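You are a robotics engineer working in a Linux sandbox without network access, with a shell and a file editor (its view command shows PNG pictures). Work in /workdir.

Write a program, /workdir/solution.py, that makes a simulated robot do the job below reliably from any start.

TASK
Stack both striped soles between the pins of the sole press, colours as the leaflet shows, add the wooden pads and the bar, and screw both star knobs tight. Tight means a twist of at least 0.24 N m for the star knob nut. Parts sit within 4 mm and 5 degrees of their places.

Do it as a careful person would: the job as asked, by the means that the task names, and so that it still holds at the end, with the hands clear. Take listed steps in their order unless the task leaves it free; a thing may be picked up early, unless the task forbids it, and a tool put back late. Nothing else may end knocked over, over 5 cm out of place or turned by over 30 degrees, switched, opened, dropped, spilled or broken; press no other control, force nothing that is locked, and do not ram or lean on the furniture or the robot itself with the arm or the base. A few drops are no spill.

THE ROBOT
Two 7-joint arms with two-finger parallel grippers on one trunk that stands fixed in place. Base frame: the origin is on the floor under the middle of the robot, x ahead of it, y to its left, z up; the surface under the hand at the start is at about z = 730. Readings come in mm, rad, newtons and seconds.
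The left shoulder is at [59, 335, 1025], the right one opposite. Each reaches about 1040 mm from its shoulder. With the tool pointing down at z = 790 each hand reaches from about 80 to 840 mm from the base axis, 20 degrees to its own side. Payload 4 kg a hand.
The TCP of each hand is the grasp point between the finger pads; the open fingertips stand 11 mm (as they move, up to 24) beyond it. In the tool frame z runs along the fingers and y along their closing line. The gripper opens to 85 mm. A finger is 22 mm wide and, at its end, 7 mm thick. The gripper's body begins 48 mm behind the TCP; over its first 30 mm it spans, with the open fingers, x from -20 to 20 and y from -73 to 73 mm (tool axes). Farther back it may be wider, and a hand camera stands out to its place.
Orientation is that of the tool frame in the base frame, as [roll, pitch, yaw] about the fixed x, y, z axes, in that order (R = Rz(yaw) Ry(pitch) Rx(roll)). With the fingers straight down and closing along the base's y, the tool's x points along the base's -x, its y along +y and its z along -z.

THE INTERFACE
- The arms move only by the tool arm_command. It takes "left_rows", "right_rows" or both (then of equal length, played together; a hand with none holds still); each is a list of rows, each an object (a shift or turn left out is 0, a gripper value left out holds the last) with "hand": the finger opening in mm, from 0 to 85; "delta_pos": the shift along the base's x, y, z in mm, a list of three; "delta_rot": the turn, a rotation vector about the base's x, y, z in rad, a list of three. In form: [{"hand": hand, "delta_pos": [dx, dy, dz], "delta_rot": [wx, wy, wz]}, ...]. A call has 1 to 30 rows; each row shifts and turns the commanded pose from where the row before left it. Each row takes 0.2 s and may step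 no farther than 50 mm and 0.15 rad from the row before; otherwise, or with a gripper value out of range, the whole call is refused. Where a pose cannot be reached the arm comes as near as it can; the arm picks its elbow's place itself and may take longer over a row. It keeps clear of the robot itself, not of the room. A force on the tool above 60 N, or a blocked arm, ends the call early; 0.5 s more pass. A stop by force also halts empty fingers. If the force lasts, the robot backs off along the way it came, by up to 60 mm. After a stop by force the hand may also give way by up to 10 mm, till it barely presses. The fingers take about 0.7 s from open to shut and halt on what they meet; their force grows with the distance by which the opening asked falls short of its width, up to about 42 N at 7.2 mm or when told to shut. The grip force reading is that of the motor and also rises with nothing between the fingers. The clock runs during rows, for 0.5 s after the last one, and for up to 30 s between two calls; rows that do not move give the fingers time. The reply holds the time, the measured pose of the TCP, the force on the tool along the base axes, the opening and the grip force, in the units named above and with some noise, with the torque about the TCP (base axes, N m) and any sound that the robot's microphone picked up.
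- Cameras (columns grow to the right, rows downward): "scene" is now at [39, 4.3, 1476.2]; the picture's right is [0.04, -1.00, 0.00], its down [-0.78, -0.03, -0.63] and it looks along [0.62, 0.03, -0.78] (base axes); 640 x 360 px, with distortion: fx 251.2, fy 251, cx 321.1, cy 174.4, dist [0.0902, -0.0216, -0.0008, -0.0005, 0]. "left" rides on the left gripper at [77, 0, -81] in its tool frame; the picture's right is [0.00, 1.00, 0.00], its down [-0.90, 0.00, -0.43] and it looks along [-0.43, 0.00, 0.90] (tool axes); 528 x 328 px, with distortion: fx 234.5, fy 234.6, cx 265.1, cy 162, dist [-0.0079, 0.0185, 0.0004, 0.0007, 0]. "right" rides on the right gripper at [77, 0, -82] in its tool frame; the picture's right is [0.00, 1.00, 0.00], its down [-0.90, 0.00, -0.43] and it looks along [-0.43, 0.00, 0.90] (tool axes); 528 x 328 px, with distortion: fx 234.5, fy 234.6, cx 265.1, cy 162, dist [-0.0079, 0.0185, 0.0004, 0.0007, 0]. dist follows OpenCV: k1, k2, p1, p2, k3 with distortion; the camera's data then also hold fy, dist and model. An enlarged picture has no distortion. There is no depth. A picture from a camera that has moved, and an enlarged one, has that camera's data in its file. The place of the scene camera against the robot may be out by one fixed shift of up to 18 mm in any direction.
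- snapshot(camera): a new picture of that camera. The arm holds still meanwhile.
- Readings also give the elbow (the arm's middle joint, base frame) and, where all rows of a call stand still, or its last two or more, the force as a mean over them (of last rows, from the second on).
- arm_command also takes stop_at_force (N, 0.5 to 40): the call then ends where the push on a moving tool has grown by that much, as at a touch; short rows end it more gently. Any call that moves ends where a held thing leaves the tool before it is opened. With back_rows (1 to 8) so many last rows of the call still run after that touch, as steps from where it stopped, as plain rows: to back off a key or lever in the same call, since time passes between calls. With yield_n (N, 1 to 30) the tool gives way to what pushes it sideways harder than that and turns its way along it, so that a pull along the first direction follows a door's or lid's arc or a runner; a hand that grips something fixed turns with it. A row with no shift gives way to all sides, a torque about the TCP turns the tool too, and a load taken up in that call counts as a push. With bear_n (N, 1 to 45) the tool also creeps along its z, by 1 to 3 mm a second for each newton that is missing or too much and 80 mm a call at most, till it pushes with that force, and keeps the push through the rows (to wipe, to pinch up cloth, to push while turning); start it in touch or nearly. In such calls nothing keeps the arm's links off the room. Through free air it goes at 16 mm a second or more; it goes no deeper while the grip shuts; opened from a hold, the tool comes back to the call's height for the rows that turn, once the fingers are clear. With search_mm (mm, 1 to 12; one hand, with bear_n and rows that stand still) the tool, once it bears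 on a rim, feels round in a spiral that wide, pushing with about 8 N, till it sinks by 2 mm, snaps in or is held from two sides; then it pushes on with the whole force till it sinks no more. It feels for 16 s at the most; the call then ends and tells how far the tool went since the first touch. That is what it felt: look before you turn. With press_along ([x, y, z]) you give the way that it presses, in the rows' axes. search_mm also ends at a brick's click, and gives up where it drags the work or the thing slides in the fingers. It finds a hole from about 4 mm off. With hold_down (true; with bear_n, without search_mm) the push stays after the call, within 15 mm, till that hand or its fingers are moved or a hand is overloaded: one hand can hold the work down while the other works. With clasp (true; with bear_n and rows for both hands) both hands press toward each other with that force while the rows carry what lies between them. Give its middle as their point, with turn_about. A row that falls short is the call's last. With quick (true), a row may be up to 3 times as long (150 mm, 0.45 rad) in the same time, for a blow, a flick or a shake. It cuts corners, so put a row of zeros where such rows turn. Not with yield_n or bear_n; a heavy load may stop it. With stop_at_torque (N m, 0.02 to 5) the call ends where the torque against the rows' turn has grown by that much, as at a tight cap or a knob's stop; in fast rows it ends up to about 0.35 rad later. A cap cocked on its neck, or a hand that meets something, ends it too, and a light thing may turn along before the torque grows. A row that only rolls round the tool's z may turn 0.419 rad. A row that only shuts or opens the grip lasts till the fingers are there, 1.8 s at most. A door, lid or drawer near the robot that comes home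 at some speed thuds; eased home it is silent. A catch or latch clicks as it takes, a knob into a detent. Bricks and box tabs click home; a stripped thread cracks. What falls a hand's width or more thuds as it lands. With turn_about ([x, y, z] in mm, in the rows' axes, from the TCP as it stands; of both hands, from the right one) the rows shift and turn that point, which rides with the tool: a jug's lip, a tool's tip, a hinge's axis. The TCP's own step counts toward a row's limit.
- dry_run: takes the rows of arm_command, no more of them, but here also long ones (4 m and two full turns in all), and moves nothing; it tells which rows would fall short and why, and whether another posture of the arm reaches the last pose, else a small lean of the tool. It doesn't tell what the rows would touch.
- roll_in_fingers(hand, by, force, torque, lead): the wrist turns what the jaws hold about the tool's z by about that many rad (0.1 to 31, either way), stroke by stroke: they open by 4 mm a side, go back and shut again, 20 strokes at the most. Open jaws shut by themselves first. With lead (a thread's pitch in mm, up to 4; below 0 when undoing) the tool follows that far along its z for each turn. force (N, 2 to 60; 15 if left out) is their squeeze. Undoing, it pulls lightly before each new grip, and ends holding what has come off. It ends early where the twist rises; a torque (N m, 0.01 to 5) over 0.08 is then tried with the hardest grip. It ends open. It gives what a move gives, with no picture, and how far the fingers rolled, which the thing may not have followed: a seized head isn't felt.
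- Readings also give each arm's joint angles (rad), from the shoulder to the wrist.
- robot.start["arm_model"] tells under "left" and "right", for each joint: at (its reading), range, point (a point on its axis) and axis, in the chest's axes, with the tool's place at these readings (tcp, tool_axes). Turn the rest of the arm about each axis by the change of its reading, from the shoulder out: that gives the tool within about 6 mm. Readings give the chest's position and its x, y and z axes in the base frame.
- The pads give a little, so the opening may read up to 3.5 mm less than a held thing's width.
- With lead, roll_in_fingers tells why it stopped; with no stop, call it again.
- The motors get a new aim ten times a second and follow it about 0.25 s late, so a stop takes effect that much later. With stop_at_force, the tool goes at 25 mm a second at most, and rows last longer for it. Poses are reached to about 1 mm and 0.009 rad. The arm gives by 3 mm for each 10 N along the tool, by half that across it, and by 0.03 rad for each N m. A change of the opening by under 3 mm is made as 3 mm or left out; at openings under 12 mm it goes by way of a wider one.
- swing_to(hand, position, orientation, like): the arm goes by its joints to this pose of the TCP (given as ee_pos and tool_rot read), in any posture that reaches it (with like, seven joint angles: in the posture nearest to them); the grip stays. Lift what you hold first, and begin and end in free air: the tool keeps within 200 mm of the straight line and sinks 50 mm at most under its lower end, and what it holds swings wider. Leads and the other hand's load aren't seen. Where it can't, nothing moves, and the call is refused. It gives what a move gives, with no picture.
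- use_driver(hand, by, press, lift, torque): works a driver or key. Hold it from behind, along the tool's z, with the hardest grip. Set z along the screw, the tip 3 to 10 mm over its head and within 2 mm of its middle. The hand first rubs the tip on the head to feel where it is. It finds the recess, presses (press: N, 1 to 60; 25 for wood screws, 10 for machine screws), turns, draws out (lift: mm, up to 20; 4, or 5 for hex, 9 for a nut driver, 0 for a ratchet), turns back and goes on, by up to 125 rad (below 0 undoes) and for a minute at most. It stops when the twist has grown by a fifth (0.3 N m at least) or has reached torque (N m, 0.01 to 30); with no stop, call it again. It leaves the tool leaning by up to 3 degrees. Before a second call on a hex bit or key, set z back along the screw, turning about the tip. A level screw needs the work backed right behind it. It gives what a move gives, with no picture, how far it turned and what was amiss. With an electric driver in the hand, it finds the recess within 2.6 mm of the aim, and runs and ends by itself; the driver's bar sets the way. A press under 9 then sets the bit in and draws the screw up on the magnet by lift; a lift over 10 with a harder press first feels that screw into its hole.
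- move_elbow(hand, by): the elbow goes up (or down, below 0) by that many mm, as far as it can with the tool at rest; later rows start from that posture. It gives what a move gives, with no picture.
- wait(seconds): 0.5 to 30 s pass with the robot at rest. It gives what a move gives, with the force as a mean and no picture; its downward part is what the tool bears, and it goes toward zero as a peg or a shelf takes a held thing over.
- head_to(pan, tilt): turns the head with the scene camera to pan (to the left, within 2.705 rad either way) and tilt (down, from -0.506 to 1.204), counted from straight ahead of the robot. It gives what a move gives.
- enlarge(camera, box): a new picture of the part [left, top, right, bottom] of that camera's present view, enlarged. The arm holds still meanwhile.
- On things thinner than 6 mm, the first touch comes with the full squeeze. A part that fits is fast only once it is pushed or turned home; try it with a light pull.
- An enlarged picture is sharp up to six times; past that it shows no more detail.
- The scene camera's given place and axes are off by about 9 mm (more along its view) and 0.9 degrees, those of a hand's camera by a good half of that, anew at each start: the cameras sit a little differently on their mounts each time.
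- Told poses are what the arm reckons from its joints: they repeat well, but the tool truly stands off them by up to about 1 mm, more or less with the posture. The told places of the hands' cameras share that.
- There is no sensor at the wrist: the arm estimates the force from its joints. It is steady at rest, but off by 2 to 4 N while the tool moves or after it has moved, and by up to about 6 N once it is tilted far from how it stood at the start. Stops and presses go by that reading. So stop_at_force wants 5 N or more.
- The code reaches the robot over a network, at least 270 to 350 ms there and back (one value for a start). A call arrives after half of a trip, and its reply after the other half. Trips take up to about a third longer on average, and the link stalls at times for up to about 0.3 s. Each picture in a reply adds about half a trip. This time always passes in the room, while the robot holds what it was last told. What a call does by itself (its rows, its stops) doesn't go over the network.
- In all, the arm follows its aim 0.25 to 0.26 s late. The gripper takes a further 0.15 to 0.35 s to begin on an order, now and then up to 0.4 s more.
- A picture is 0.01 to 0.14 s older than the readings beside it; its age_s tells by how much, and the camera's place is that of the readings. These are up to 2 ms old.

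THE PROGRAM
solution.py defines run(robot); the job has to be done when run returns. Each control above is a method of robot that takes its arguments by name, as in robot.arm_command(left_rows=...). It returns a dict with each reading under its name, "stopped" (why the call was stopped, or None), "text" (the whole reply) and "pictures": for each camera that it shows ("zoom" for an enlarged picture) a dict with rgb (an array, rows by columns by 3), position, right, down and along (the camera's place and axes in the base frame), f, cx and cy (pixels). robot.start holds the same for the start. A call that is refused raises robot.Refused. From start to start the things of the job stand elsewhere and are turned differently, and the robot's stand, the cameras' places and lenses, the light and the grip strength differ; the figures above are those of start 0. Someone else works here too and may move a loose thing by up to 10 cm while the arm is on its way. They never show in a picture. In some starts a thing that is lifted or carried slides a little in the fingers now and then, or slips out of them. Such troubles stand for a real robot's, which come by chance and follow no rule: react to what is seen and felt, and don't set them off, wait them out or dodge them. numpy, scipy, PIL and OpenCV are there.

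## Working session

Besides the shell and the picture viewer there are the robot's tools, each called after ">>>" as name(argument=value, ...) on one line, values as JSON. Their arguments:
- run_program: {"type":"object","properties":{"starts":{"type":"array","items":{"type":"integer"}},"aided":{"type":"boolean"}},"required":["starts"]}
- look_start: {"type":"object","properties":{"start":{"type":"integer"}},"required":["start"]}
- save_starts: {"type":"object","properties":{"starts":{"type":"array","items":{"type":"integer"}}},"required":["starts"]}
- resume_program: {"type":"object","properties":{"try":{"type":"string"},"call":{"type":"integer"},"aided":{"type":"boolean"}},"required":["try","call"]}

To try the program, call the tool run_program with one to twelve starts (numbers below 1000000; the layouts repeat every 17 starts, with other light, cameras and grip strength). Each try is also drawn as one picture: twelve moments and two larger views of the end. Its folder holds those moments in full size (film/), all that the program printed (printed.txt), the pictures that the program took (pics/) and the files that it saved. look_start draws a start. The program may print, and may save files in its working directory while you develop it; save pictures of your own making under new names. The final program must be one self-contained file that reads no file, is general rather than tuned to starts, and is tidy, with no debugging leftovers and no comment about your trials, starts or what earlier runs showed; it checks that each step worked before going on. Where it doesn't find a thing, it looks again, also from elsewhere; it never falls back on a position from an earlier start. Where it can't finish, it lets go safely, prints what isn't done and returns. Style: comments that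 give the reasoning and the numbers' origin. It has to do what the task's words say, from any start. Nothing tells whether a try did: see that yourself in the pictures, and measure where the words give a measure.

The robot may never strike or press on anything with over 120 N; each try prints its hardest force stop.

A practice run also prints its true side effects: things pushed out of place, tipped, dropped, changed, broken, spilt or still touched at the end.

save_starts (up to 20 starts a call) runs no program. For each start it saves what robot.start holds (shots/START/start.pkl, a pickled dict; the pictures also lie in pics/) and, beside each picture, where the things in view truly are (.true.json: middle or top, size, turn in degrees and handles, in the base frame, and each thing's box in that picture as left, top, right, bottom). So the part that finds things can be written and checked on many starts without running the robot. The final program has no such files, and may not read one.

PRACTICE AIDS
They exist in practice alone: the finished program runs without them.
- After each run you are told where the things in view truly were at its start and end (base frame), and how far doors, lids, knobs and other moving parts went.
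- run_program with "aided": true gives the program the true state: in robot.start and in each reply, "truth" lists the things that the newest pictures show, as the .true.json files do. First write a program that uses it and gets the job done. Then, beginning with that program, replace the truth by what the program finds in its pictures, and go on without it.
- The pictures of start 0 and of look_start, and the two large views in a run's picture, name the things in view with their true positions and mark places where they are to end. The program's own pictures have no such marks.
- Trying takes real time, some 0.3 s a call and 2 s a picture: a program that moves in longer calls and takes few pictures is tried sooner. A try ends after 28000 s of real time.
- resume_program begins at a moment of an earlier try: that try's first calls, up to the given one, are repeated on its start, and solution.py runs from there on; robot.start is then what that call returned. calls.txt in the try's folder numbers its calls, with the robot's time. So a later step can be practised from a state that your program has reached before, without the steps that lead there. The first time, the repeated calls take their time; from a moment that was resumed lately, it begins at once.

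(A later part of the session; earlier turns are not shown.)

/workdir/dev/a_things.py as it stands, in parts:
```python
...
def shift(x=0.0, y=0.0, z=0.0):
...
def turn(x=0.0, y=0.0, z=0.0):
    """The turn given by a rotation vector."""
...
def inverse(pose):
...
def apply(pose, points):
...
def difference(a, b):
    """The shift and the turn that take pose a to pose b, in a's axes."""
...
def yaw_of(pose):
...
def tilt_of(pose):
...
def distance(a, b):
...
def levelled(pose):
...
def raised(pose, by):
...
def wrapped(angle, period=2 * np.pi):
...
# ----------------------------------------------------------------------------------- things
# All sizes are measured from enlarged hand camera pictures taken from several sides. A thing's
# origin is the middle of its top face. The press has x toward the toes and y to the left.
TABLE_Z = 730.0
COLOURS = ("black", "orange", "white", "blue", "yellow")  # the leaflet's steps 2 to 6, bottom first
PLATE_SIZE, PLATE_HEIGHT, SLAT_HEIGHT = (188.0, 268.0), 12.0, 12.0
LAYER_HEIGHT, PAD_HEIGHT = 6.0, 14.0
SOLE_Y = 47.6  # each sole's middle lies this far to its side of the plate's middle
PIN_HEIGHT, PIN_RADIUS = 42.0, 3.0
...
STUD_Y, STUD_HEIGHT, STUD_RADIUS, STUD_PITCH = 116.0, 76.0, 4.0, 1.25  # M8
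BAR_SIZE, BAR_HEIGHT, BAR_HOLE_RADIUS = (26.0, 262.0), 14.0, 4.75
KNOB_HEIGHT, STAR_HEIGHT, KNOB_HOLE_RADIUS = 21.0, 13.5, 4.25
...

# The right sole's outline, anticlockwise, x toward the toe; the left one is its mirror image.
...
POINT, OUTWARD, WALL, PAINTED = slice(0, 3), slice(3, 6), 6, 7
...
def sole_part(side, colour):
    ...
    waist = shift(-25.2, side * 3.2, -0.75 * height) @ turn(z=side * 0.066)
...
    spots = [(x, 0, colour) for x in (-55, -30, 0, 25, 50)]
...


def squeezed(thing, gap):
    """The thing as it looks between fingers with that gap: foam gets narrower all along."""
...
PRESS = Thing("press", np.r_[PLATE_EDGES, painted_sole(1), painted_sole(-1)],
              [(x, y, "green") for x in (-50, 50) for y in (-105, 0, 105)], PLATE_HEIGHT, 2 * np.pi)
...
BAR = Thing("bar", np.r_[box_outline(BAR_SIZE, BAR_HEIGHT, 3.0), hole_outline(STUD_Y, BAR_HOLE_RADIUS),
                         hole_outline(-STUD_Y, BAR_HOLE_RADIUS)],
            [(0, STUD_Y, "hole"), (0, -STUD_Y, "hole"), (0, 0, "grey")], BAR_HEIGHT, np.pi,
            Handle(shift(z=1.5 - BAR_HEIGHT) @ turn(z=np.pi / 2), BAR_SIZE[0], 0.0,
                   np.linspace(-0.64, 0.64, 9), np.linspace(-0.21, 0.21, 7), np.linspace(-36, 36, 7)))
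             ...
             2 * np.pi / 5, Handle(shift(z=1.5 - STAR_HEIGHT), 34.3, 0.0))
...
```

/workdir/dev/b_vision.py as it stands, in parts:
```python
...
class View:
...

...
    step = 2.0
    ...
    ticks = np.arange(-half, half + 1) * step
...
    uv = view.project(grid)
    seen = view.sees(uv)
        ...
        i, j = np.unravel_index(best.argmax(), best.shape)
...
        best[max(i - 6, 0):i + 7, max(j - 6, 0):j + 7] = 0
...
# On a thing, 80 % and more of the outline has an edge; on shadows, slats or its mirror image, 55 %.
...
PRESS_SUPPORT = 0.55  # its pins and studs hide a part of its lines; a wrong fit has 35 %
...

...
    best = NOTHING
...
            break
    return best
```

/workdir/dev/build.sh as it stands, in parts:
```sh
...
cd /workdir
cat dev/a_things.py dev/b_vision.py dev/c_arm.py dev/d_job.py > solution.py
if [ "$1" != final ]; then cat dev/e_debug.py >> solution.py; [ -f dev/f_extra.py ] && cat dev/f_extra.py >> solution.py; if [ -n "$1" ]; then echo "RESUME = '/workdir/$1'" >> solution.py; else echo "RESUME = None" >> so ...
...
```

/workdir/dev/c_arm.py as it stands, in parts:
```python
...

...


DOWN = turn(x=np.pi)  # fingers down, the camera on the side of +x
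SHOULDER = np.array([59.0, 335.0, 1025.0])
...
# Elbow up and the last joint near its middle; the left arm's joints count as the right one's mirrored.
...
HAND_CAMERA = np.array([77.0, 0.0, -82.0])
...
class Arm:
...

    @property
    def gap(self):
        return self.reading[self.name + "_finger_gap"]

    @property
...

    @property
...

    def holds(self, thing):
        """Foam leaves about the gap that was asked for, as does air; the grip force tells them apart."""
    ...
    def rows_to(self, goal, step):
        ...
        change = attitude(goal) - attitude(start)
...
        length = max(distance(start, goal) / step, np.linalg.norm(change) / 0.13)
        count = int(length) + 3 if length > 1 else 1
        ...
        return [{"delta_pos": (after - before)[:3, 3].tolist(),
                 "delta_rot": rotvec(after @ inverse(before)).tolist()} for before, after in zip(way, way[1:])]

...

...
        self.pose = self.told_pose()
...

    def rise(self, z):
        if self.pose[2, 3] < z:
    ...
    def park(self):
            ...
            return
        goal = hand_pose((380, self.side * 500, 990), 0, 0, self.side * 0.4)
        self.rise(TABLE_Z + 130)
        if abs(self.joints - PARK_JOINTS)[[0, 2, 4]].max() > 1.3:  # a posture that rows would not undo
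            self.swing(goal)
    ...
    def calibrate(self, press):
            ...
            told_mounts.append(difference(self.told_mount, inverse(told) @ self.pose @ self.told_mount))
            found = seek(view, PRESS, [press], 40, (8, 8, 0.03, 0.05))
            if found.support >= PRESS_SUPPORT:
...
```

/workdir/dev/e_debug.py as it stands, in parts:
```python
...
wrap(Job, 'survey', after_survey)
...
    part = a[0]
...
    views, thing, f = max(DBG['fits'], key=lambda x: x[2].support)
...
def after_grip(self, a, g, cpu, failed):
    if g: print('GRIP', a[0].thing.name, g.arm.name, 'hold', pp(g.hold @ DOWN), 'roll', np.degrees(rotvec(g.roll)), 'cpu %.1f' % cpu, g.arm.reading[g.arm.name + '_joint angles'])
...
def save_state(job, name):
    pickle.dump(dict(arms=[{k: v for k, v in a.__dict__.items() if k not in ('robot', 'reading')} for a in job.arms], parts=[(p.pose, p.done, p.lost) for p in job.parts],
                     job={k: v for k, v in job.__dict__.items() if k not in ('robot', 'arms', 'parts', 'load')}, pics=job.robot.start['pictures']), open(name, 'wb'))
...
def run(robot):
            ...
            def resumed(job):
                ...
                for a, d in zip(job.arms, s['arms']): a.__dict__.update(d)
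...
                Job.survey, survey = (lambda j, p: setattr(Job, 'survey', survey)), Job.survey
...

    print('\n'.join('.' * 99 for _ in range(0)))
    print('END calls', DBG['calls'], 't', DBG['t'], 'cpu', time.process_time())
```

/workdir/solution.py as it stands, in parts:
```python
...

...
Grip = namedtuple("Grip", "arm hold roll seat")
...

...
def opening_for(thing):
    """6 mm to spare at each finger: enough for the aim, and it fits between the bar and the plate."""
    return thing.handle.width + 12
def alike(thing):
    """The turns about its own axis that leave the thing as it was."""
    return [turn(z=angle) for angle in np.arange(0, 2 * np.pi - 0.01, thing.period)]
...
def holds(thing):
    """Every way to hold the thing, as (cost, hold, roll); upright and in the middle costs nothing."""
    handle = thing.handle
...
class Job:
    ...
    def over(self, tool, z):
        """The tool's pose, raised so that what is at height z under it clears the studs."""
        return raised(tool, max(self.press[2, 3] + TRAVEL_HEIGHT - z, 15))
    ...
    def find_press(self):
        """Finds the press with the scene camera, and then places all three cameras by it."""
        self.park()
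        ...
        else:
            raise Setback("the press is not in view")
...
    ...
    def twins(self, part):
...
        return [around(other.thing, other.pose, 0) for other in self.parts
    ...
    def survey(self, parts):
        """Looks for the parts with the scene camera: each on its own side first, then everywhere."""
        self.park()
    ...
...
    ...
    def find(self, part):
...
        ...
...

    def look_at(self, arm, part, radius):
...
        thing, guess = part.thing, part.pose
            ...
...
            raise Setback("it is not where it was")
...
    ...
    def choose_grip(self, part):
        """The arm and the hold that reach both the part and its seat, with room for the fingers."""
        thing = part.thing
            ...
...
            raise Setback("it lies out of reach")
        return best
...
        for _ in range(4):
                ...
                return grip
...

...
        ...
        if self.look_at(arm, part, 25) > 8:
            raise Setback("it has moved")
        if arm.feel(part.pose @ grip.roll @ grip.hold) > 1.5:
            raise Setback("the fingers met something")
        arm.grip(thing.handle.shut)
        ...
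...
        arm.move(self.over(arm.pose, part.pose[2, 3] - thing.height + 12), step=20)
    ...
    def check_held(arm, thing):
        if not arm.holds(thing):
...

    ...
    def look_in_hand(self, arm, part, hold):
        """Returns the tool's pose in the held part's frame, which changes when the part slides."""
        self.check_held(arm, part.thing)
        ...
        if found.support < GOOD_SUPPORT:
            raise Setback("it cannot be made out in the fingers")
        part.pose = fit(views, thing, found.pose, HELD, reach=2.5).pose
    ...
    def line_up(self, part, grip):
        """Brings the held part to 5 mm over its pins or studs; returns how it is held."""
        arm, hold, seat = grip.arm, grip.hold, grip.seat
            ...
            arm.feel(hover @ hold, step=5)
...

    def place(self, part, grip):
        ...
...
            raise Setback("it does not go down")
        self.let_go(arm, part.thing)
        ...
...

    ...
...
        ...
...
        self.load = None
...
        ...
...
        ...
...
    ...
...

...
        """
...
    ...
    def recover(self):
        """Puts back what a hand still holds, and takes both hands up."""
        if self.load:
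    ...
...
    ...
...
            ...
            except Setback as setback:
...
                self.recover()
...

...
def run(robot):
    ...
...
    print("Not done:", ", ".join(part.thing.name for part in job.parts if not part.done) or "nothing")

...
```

```bash
cd /workdir
rm -f dev/f_extra.py; python - <<'E'
a=open('dev/a_things.py').read()
a=a.replace('''shut = 0.0 if colour == "wood" else 34.0  # the layers are foam: this squeezes them with 5 N''','''shut = 0.0 if colour == "wood" else 31.0  # the layers are foam: this squeezes them with 9 N''')
a=a.replace("STACK_HEIGHT = len(COLOURS) * LAYER_HEIGHT + PAD_HEIGHT\n","THREAD_LENGTH = 8.0  # a knob slides onto its stud up to this far from the bar\nTIGHT = 0.24  # N m, from the task\n")
open('dev/a_things.py','w').write(a)

b=open('dev/b_vision.py').read()
b=b.replace('''def search(view, thing, centre, radius, z, count=4):
    """Level poses, best first, at which the thing may lie with its top at height z."""''','''def search(view, thing, plane, radius, count=4):
    """Poses, best first, at which the thing may lie with its top in the plane, near its origin."""''')
b=b.replace('''    grid = np.stack(np.meshgrid(centre[0] + ticks, centre[1] + ticks, [z], indexing="ij"), -1)[:, :, 0]
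''','''    grid = apply(plane, np.stack(np.meshgrid(ticks, ticks, [0], indexing="ij"), -1)[:, :, 0])
''')
b=b.replace("poses.append(shift(*grid[i + size, j + size]) @ turn(z=best_yaw[i, j]))","poses.append(plane @ shift(ticks[i + size], ticks[j + size]) @ turn(z=best_yaw[i, j]))")
i=b.index("def seek(view")
b=b[:i]+'''def seek(view, thing, planes, radius, spread):
    """The best fit of the thing about one of the planes; a clear one ends the search."""
    best = NOTHING
    for plane in planes:
        best = best_of([best] + [fit([view], thing, pose, spread) for pose in search(view, thing, plane, radius)])
        if best.support >= CLEAR_SUPPORT:
            break
    return best


'''
b=b.replace("GOOD_SUPPORT = 0.68","CLEAR_SUPPORT, GOOD_SUPPORT = 0.8, 0.68")
open('dev/b_vision.py','w').write(b)

c=open('dev/c_arm.py').read()
c=c.replace("seek(view, PRESS, press[:2, 3], 40, [press[2, 3]], (8, 8, 0.03, 0.05))","seek(view, PRESS, [press], 40, (8, 8, 0.03, 0.05))")
c=c.replace('''    def holds(self, thing):''','''    @property
    def joints(self):
        return np.array(self.reading[self.name + "_joint angles"])

    @property
    def twist(self):
        """The torque against a clockwise turn, seen from above."""
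        return self.reading[self.name + "_ft_torque"][2]

    def holds(self, thing):''')
c=c.replace('''        change[2] = self.wrist_turn(goal) + self.bearing(goal) - self.wrist_turn(start) - self.bearing(start)
''','''        wound = -self.side * self.joints[6]  # tells on which side of half a turn the wrist stands
        wound += wrapped(self.wrist_turn(start) - wound)
        change[2] = self.wrist_turn(goal) - wound + self.bearing(goal) - self.bearing(start)
''')
c=c.replace('''        joints = np.array(self.reading[self.name + "_joint angles"])
        if abs(joints - PARK_JOINTS)''','''        if abs(self.joints - PARK_JOINTS)''')
c=c.replace("hand_pose((320, self.side * 450, 980), 0, 0, self.side * 0.4)","hand_pose((380, self.side * 500, 990), 0, 0, self.side * 0.4)")
c=c.replace("PARK_JOINTS = [-0.3, 0.0, -0.1, 1.9, 0.0, 1.2, 0.0]","PARK_JOINTS = [-0.4, 0.2, -0.1, 1.8, 0.0, 1.1, 0.0]")
c=c.replace('''    def rise(self, z):''','''    def roll(self, torque):
        """Screws on for a minute, about two turns, and ends open; returns whether the twist rose."""
        self.reading = self.robot.roll_in_fingers(hand=self.name, by=31, lead=STUD_PITCH, torque=torque)
        self.pose = self.told_pose()
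        return bool(self.reading["stopped"])

    def rise(self, z):''')
open('dev/c_arm.py','w').write(c)
E
cat > dev/d_job.py <<'E'
# -------------------------------------------------------------------------------- the job

TRAVEL_HEIGHT = STUD_HEIGHT + 18  # over the plate, for the fingertips and what they carry
ATTEMPTS = 8
# How far a guess may be off, as (xy, z, tilt, yaw), for a thing that lies flat at a known height,
# that lies about so, that has fallen, and that is held.
FLAT, LYING = (6.0, 0.03, 0.0005, 0.1), (6.0, 6.0, 0.1, 0.1)
FALLEN, HELD = (8.0, 15.0, 0.25, 0.15), (4.0, 3.0, 0.1, 0.05)


@dataclass(eq=False)
class Part:
    thing: Thing
    side: int  # the side of the press that it belongs to; 0 for the middle
    seat: np.ndarray  # its final pose in the press's frame
    entry: float  # the height over the plate at which it meets its pins or studs
    pose: np.ndarray = None  # where it was last seen
    lost: bool = True  # whether it has to be sought anew
    done: bool = False


# hold: the tool's pose in the thing's frame; roll: what the pick adds; seat: as that arm reckons.
Grip = namedtuple("Grip", "arm hold roll seat")
# What a hand has taken, and the poses of the tool and of the part at that moment.
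Load = namedtuple("Load", "arm part tool_was part_was")


def parts_in_order():
    parts, top = [], 0.0
    for colour in COLOURS + ("wood",):
        things = {side: sole_part(side, colour) for side in (1, -1)}
        top += things[1].height
        parts += [Part(thing, side, shift(0, side * SOLE_Y, top), PIN_HEIGHT) for side, thing in things.items()]
    parts.append(Part(BAR, 0, shift(z=top + BAR_HEIGHT), STUD_HEIGHT))
    return parts + [Part(KNOB, side, shift(0, side * STUD_Y, top + BAR_HEIGHT + KNOB_HEIGHT), STUD_HEIGHT)
                    for side in (1, -1)]


def opening_for(thing):
    """6 mm to spare at each finger: enough for the aim, and it fits between the bar and the plate."""
    return thing.handle.width + 12


def alike(thing):
    """The turns about its own axis that leave the thing as it was."""
    return [turn(z=angle) for angle in np.arange(0, 2 * np.pi - 0.01, thing.period)]


def turned_like(thing, pose, other):
    """Of the poses that look alike, the one that is turned most nearly as the other."""
    return min((pose @ same for same in alike(thing)), key=lambda each: np.linalg.norm(difference(other, each)[3:]))


def apart(thing, a, b):
    """The greatest distance of a point of the thing between two poses: sideways, and in height."""
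    steps = apply(turned_like(thing, a, b), thing.edges[:, POINT]) - apply(b, thing.edges[:, POINT])
    sideways = steps.mean(0, keepdims=True) if thing is KNOB else steps  # its turn is of no account
    return np.linalg.norm(sideways[:, :2], axis=1).max(), abs(steps[:, 2]).max()


def holds(thing):
    """Every way to hold the thing, as (cost, hold, roll); upright and in the middle costs nothing."""
    handle = thing.handle
    tip, open_tip = fingertip(handle.shut or handle.width), fingertip(opening_for(thing))
    for flip, lean, roll, offset in product((0, np.pi), handle.leans, handle.rolls, handle.offsets):
        # The lowest corner of the tips stays at the handle's depth, however the hand is tilted.
        lift = 11 * np.sin(abs(lean)) + max(
            (opening_for(thing) / 2 + 7.5) * np.sin(abs(roll)) - (tip - open_tip), 0)
        tips = handle.place @ turn(z=flip) @ shift(offset, 0, lift)
        hold = tips @ DOWN @ turn(y=lean) @ shift(z=-tip)
        yield 4 * abs(lean) + 25 * abs(roll) + abs(offset) / 20, hold, tips @ turn(x=roll) @ inverse(tips)


class Job:
    def __init__(self, robot):
        self.robot = robot
        self.arms = [Arm(robot, side) for side in (1, -1)]
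        self.parts = parts_in_order()
        self.scene_cast = colour_cast(robot.start["pictures"]["scene"])
        self.scene_camera = None  # in the press's frame
        self.press = None
        self.load = None

    def park(self, but=None):
        for arm in self.arms:
            if arm is not but:
                arm.park()

    def over(self, tool, z):
        """The tool's pose, raised so that what is at height z under it clears the studs."""
        return raised(tool, max(self.press[2, 3] + TRAVEL_HEIGHT - z, 15))

    # ---- finding

    def scene(self, camera, points):
        return View(enlarged(self.robot, "scene", camera, points), camera, self.scene_cast)

    def find_press(self):
        """Finds the press with the scene camera, and then places all three cameras by it."""
        self.park()
        z = TABLE_Z + PLATE_HEIGHT
        for pan in (0.0, 0.4, -0.4):
            self.robot.head_to(pan=pan, tilt=0.9)
            camera = camera_pose(self.robot.snapshot(camera="scene")["pictures"]["scene"])
            middle = turn(z=pan) @ shift(610, 0, z)
            view = self.scene(camera, apply(middle, list(product((-210, 210), (-300, 300), [0]))))
            found = seek(view, PRESS, [middle], 250, (8, 8, 0.015, 0.1))
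            if found.support >= PRESS_SUPPORT:
                break
        else:
            raise Setback("the press is not in view")
        view = self.scene(camera, around(PRESS, found.pose, 25))
        self.scene_camera = inverse(fit([view], PRESS, found.pose, (8, 15, 0.015, 0.05), reach=4).pose) @ camera
        for arm in self.arms:
            arm.calibrate(shift(*found.pose[:2, 3], z) @ turn(z=yaw_of(found.pose)))
            arm.park()
        self.press = self.arms[0].press

    def twins(self, part):
        """A box round the other knob, so that it is not taken for this one."""
        return [around(other.thing, other.pose, 0) for other in self.parts
                if other.thing is part.thing and other is not part and not other.lost]

    def survey(self, parts):
        """Looks for the parts with the scene camera: each on its own side first, then everywhere."""
        self.park()
        camera, pictures = self.press @ self.scene_camera, {}
        for part in parts:
            home = 0 if part.thing is KNOB else part.side
            for area in sorted((0, 1, -1), key=lambda area: abs(area - home)):
                middle = self.press @ shift(y=area * 320)  # the rests stand about so far aside
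                if area not in pictures:
                    corners = apply(middle, list(product((-290, 290), (-270, 270), [0])))
                    pictures[area] = enlarged(self.robot, "scene", camera, corners)
                view = View(pictures[area], camera, self.scene_cast, self.twins(part))
                top = raised(middle, part.thing.height - (0 if area else PLATE_HEIGHT))
                found = seek(view, part.thing, [top], 280, (6.0, 4.0, 0.03, 0.1))
                if found.support >= GOOD_SUPPORT:
                    part.pose, part.lost = found.pose, False
                    break

    def overlook(self, part, point):
        """Looks for the part round a point with a hand camera; it may lie askew on other things."""
        arm = self.arms[0 if point[1] > 0 else 1]
        self.park(but=arm)
        ground = shift(point[0], point[1], self.press[2, 3])
        arm.move(arm.viewpoint(ground[:3, 3], 270), opening=85)
        view = arm.look(apply(ground, list(product((-180, 180), (-180, 180), [0]))), self.twins(part))
        level = [raised(ground, part.thing.height + z) for z in (-6, 18, 42)]
        askew = [raised(ground, 25) @ turn(tilt * np.cos(way), tilt * np.sin(way))
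                 for tilt in (0.3, 0.6) for way in np.arange(6) * np.pi / 3]
        found = seek(view, part.thing, level + askew, 130, FALLEN)
        if found.support >= GOOD_SUPPORT:
            part.pose, part.lost = found.pose, False

    def find(self, part):
        """Round the place where it was last, then from the head, then all over the table."""
        if part.pose is not None:
            self.overlook(part, part.pose[:3, 3])
        if part.lost:
            self.survey([part])
        for y, x in product((0, 200, -200, 400, -400), (-110, 90)):
            if part.lost:
                self.overlook(part, apply(self.press, [x, y, 0]))
        if part.lost:
            raise Failure(f"the {part.thing.name} is nowhere to be seen")

    def look_at(self, arm, part, radius):
        """Updates the pose of a part under the hand; returns how far it is from where it was."""
        thing, guess = part.thing, part.pose
        view = arm.look(around(thing, guess, radius), self.twins(part))
        # On the slats, which are as high as the plate, or on the table.
        heights = [arm.press[2, 3] + thing.height - drop for drop in (0, PLATE_HEIGHT)]
        found = fit([view], thing, guess, LYING)
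        if found.support < CLEAR_SUPPORT:
            planes = [guess] + [shift(*guess[:2, 3], z) for z in heights]
            found = best_of([found, seek(view, thing, planes, radius, LYING)])
        if found.support < GOOD_SUPPORT:
            part.lost = True
            raise Setback("it is not where it was")
        found = fit([view], thing, turned_like(thing, found.pose, guess), LYING, reach=2.5)
        # One picture gives the height only to 3 mm; if the part lies flat, the surface gives it.
        for z in heights:
            if abs(found.pose[2, 3] - z) < 3.5 and tilt_of(found.pose) < 0.07:
                flat = fit([view], thing, raised(levelled(found.pose), z - found.pose[2, 3]), FLAT, reach=2.5)
                found = flat if flat.support >= GOOD_SUPPORT else found
        part.pose = found.pose
        return max(apart(thing, part.pose, guess))

    # ---- picking

    def choose_grip(self, part):
        """The arm and the hold that reach both the part and its seat, with room for the fingers."""
        thing = part.thing
        tops = np.vstack([apply(self.press, press_tops())] + [
            apply(other.pose, other.thing.edges[::2, POINT])
            for other in self.parts if other is not part and not other.lost])
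        options = []
        for arm, (cost, hold, roll), same in product(self.arms, holds(thing), alike(thing)):
            pick = self.over(part.pose @ same @ roll @ hold, part.pose[2, 3] - thing.height)
            if not arm.reaches(pick):
                continue
            for seat in (arm.press @ part.seat @ other for other in alike(thing)):
                place = self.over(seat @ same @ hold, seat[2, 3] - thing.height)
                if arm.reaches(place):
                    effort = 0.3 * (abs(arm.wrist_turn(pick)) + abs(arm.wrist_turn(place)))
                    options.append((cost + effort + (arm.side == -part.side),
                                    Grip(arm, same @ hold, same @ roll @ same.T, seat)))
        hand = hand_points(opening_for(thing))
        best, least = None, np.inf
        for cost, grip in sorted(options, key=lambda option: option[0]):
            if cost >= least:
                break
            room = min(clearance(apply(pose @ grip.hold, hand), tops) for pose in (part.pose @ grip.roll, grip.seat))
            cost += 0.5 * max(6 - room, 0) ** 2
            if cost < least:
                best, least = grip, cost
        if best is None:
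            part.lost = True
            raise Setback("it lies out of reach")
        return best

    def approach(self, part):
        """Brings a hand over the part, until a look confirms the pose that the grip was chosen for."""
        for _ in range(4):
            grip = self.choose_grip(part)
            self.park(but=grip.arm)
            grip.arm.move(self.over(part.pose @ grip.roll @ grip.hold, part.pose[2, 3] - part.thing.height),
                          opening=opening_for(part.thing))
            if self.look_at(grip.arm, part, 110) < 10:
                return grip
        raise Setback("it does not lie still")

    def pick(self, part, grip):
        arm, thing = grip.arm, part.thing
        arm.move(raised(part.pose @ grip.roll @ grip.hold, thing.height + 14), step=20)
        if self.look_at(arm, part, 25) > 8:
            raise Setback("it has moved")
        if arm.feel(part.pose @ grip.roll @ grip.hold) > 1.5:
            raise Setback("the fingers met something")
        arm.grip(thing.handle.shut)
        self.load = Load(arm, part, arm.pose, part.pose)
        self.check_held(arm, thing)
        if arm.feel(raised(arm.pose, 12), force=20):
            raise Setback("it does not come along")
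        arm.move(self.over(arm.pose, part.pose[2, 3] - thing.height + 12), step=20)
        self.check_held(arm, thing)

    @staticmethod
    def check_held(arm, thing):
        if not arm.holds(thing):
            raise Setback("the fingers do not hold it")

    # ---- placing

    def look_in_hand(self, arm, part, hold):
        """Returns the tool's pose in the held part's frame, which changes when the part slides."""
        self.check_held(arm, part.thing)
        thing = squeezed(part.thing, arm.gap)
        views = [arm.look(around(thing, arm.pose @ inverse(hold), 15))]
        guess = arm.pose @ inverse(hold)
        if thing is BAR:  # its ends are out of the hand camera's view
            views.append(self.scene(arm.press @ self.scene_camera, around(thing, guess, 30)))
        found = fit(views, thing, guess, HELD)
        if found.support < CLEAR_SUPPORT:
            tips = arm.pose @ shift(z=fingertip(arm.gap))
            slides = [tips @ shift(x, 0, z) @ turn(y=pitch) @ inverse(tips) @ guess
                      for x, z, pitch in product((-10, 0, 10), (0, 5), np.linspace(-0.3, 0.3, 5))]
            others = best_of(fit(views, thing, slid, HELD) for slid in slides)
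            if others.support > found.support + 0.08:
                found = others
        if found.support < GOOD_SUPPORT:
            raise Setback("it cannot be made out in the fingers")
        part.pose = fit(views, thing, found.pose, HELD, reach=2.5).pose
        return inverse(part.pose) @ arm.pose

    def line_up(self, part, grip):
        """Brings the held part to 5 mm over its pins or studs; returns how it is held."""
        arm, hold, seat = grip.arm, grip.hold, grip.seat
        bottom = seat[2, 3] - part.thing.height
        arm.move(self.over(seat @ hold, bottom), step=25)
        hover = raised(seat, arm.press[2, 3] + part.entry + 5 - bottom)
        for attempt in range(7):
            hold = self.look_in_hand(arm, part, hold)
            aside, height = apart(part.thing, part.pose, hover)
            # The joints stick by half a millimetre; the tapers and chamfers catch 1.6 mm and more.
            if aside < 0.7 + 0.15 * attempt and height < 2.5:
                return hold
            if aside > 3 or tilt_of(part.pose) > 0.05:  # set it right before it goes lower
                arm.move(self.over(seat @ hold, bottom), step=15)
            arm.feel(hover @ hold, step=5)
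        raise Setback("it cannot be lined up")

    def place(self, part, grip):
        arm, seat = grip.arm, grip.seat
        hold = self.line_up(part, grip)
        # If the fingertips reach below the part, they land first; it then drops that little.
        below = -part.thing.height - apply(hold, np.vstack(finger_pieces(arm.gap)))[:, 2].min()
        arm.feel(raised(seat, max(below + 0.5, 0)) @ hold)
        self.look_in_hand(arm, part, hold)
        if apart(part.thing, part.pose, seat)[1] > 8:  # caught on a pin, it is 12 mm up or more
            raise Setback("it does not go down")
        self.let_go(arm, part.thing)
        arm.move(self.over(arm.pose, seat[2, 3] - part.thing.height + 45), step=20)
        part.pose = seat
        self.look_at(arm, part, 25)
        if not self.is_seated(arm, part):
            raise Setback("it does not sit in its place")

    def let_go(self, arm, thing):
        arm.grip(opening_for(thing))
        self.load = None
        arm.feel(raised(arm.pose, 20), force=15, step=5)

    @staticmethod
    def is_seated(arm, part):
        aside, height = apart(part.thing, part.pose, arm.press @ part.seat)
        return aside < 3 and height < 4  # the task allows 4 mm

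    # ---- the knobs

    def set_on_stud(self, part, grip):
        arm, on_thread = grip.arm, raised(grip.seat, THREAD_LENGTH)
        hold = self.line_up(part, grip)
        if arm.feel(on_thread @ hold, step=2) > 3:  # it stands on the stud's rim
            arm.command([{}] * 3, bear_n=10, search_mm=4)
        arm.command([{}] * 3, bear_n=6)
        self.look_in_hand(arm, part, hold)
        if max(apart(KNOB, part.pose, on_thread)) > 4.5:
            raise Setback("it does not go onto the stud")
        self.load = None

    def tighten(self, part, arm):
        """Runs the knob down, and then makes sure of the twist with a last slow turn."""
        seat = arm.press @ part.seat
        x, y, z = apply(seat @ KNOB.handle.place, [0, 0, fingertip(KNOB.handle.width)])
        heading = arm.bearing(hand_pose((x, y, z), 0, 0, 0))
        if distance(arm.pose, shift(x, y, z)) > THREAD_LENGTH + 6:  # the hand was taken away
            arm.move(hand_pose((x, y, z + 40), 0, 0, heading), opening=opening_for(KNOB))
            arm.feel(hand_pose((x, y, z + 4), 0, 0, heading))
        if not any(arm.roll(torque=0.4) for _ in range(5)):  # the thread has 6.5 turns
            raise Setback("it does not get tight")
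        arm.grip(opening_for(KNOB))
        arm.move(hand_pose((x, y, z), 0, 0, heading + 0.3))
        twist = self.last_turn(arm)
        self.let_go(arm, KNOB)
        part.pose = seat
        view = arm.look(around(KNOB, seat, 20))
        found = seek(view, KNOB, [seat, raised(seat, 6)], 10, LYING)
        if found.support < GOOD_SUPPORT or abs(found.pose[2, 3] - seat[2, 3]) > 4:
            raise Setback("it is not down on the bar")
        if twist < 1.4 * TIGHT:
            raise Setback(f"its twist is only {twist:.2f} N m")
        print(f"A knob is tight, at about {twist:.2f} N m.")
        arm.rise(z + 60)

    @staticmethod
    def last_turn(arm):
        """Turns on in small steps till the twist is twice what is asked; returns the twist reached.

        The margin is for the reading: it scatters by 0.08 N m, hence the means, and holds 0.15 N m
        of the joint's own friction, hence the idle steps in the same direction.
        """
        def step(angle):
            arm.command([{"delta_rot": [0.0, 0.0, -angle]}, {}])
            return arm.twist

        idle = np.mean([step(0.03) for _ in range(5)][1:])
        arm.grip(0)
        twists = [0.0]
        for _ in range(24):
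            twists.append(step(0.012) - idle)
            if np.mean(twists[-2:]) > 2 * TIGHT:
                break
        return np.convolve(twists, [0.5, 0.5]).max()

    # ---- the whole

    def recover(self):
        """Puts back what a hand still holds, and takes both hands up."""
        if self.load:
            arm, part, tool_was, part_was = self.load
            if arm.holds(part.thing) and distance(arm.pose, tool_was) > 3:
                arm.feel(self.over(arm.pose, arm.pose[2, 3] - fingertip(arm.gap)), force=25, step=5)
                if arm.holds(part.thing):
                    arm.command(arm.rows_to(raised(tool_was, arm.pose[2, 3] - tool_was[2, 3]), 25))
                if arm.holds(part.thing):
                    arm.feel(raised(tool_was, 1), step=4)
            # It lies where it was taken, or has fallen from where the hand is now.
            part.pose = arm.pose @ inverse(tool_was) @ part_was
            part.lost = distance(arm.pose, tool_was) > 15
            self.let_go(arm, part.thing)
        for arm in self.arms:
            arm.rise(self.press[2, 3] + TRAVEL_HEIGHT + 25)

    def put_in(self, part):
        """Returns the arm that did it."""
        if part.lost:
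            self.find(part)
        grip = self.approach(part)
        if part.thing is KNOB:
            self.pick(part, grip)
            self.set_on_stud(part, grip)
        elif not self.is_seated(grip.arm, part):  # it may have fallen into its place
            self.pick(part, grip)
            self.place(part, grip)
        return grip.arm

    def persist(self, step, part, *more):
        for _ in range(ATTEMPTS):
            try:
                return step(part, *more)
            except Setback as setback:
                print(f"The {part.thing.name}: {setback}.")
                self.recover()
        raise Failure(f"the {part.thing.name} failed {ATTEMPTS} times")

    def add(self, part):
        arm = self.persist(self.put_in, part)
        if part.thing is KNOB:
            self.persist(self.tighten, part, arm)
        part.done = True

    def do(self):
        self.find_press()
        self.survey(self.parts)
        for part in self.parts:
            self.add(part)
        self.park()


def run(robot):
    job = Job(robot)
    try:
        job.do()
    except (Failure, Setback) as reason:
        print(f"Stopped: {reason}.")
    print("Not done:", ", ".join(part.thing.name for part in job.parts if not part.done) or "nothing")
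E
python - <<'E'
c=open('/workdir/dev/c_arm.py').read()
c=c.replace('''DOWN = turn(x=np.pi)''','''class Failure(Exception):
    """The job cannot be finished."""


DOWN = turn(x=np.pi)''')
open('/workdir/dev/c_arm.py','w').write(c)
e=open('/workdir/dev/e_debug.py').read()
e=e.replace("parts=[(p.pose, p.done) for p in job.parts]","parts=[(p.pose, p.done, p.lost) for p in job.parts]").replace("for p, (pose, done) in zip(job.parts, s['parts']): p.pose, p.done = pose, done","for p, d in zip(job.parts, s['parts']): p.pose, p.done, p.lost = (d + (False,))[:3]")
e=e.replace("def after_grip(","""def after_overlook(self, a, r, cpu, failed):
    part = a[0]
    if not DBG['fits']: print('OVERLOOK', part.thing.name, a[1], 'nothing'); return
    views, thing, f = max(DBG['fits'], key=lambda x: x[2].support)
    print('OVERLOOK [%d]' % DBG['calls'], thing.name, a[1], 'sup %.2f n%d' % (f.support, len(DBG['fits'])), pp(f.pose), true_near(thing, f.pose), 'cpu %.1f' % cpu); overlay(views, thing, f.pose, 'over')
wrap(Job, 'overlook', after_overlook)
_last = Job.last_turn
def last_turn(arm):
    log = []; cmd = arm.command
    def c(rows, **k): r = cmd(rows, **k); log.append(round(arm.twist, 2)); return r
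    arm.command = c
    try: t = _last(arm)
    finally: del arm.command
    print('   TWIST %.2f' % t, log); return t
Job.last_turn = staticmethod(last_turn)
def after_grip(""")
e=e.replace("    print('END calls'","    print('\\n'.join('.' * 99 for _ in range(0)))\n    print('END calls'")
open('/workdir/dev/e_debug.py','w').write(e)
E
dev/build.sh
```

```text
(no output)
```

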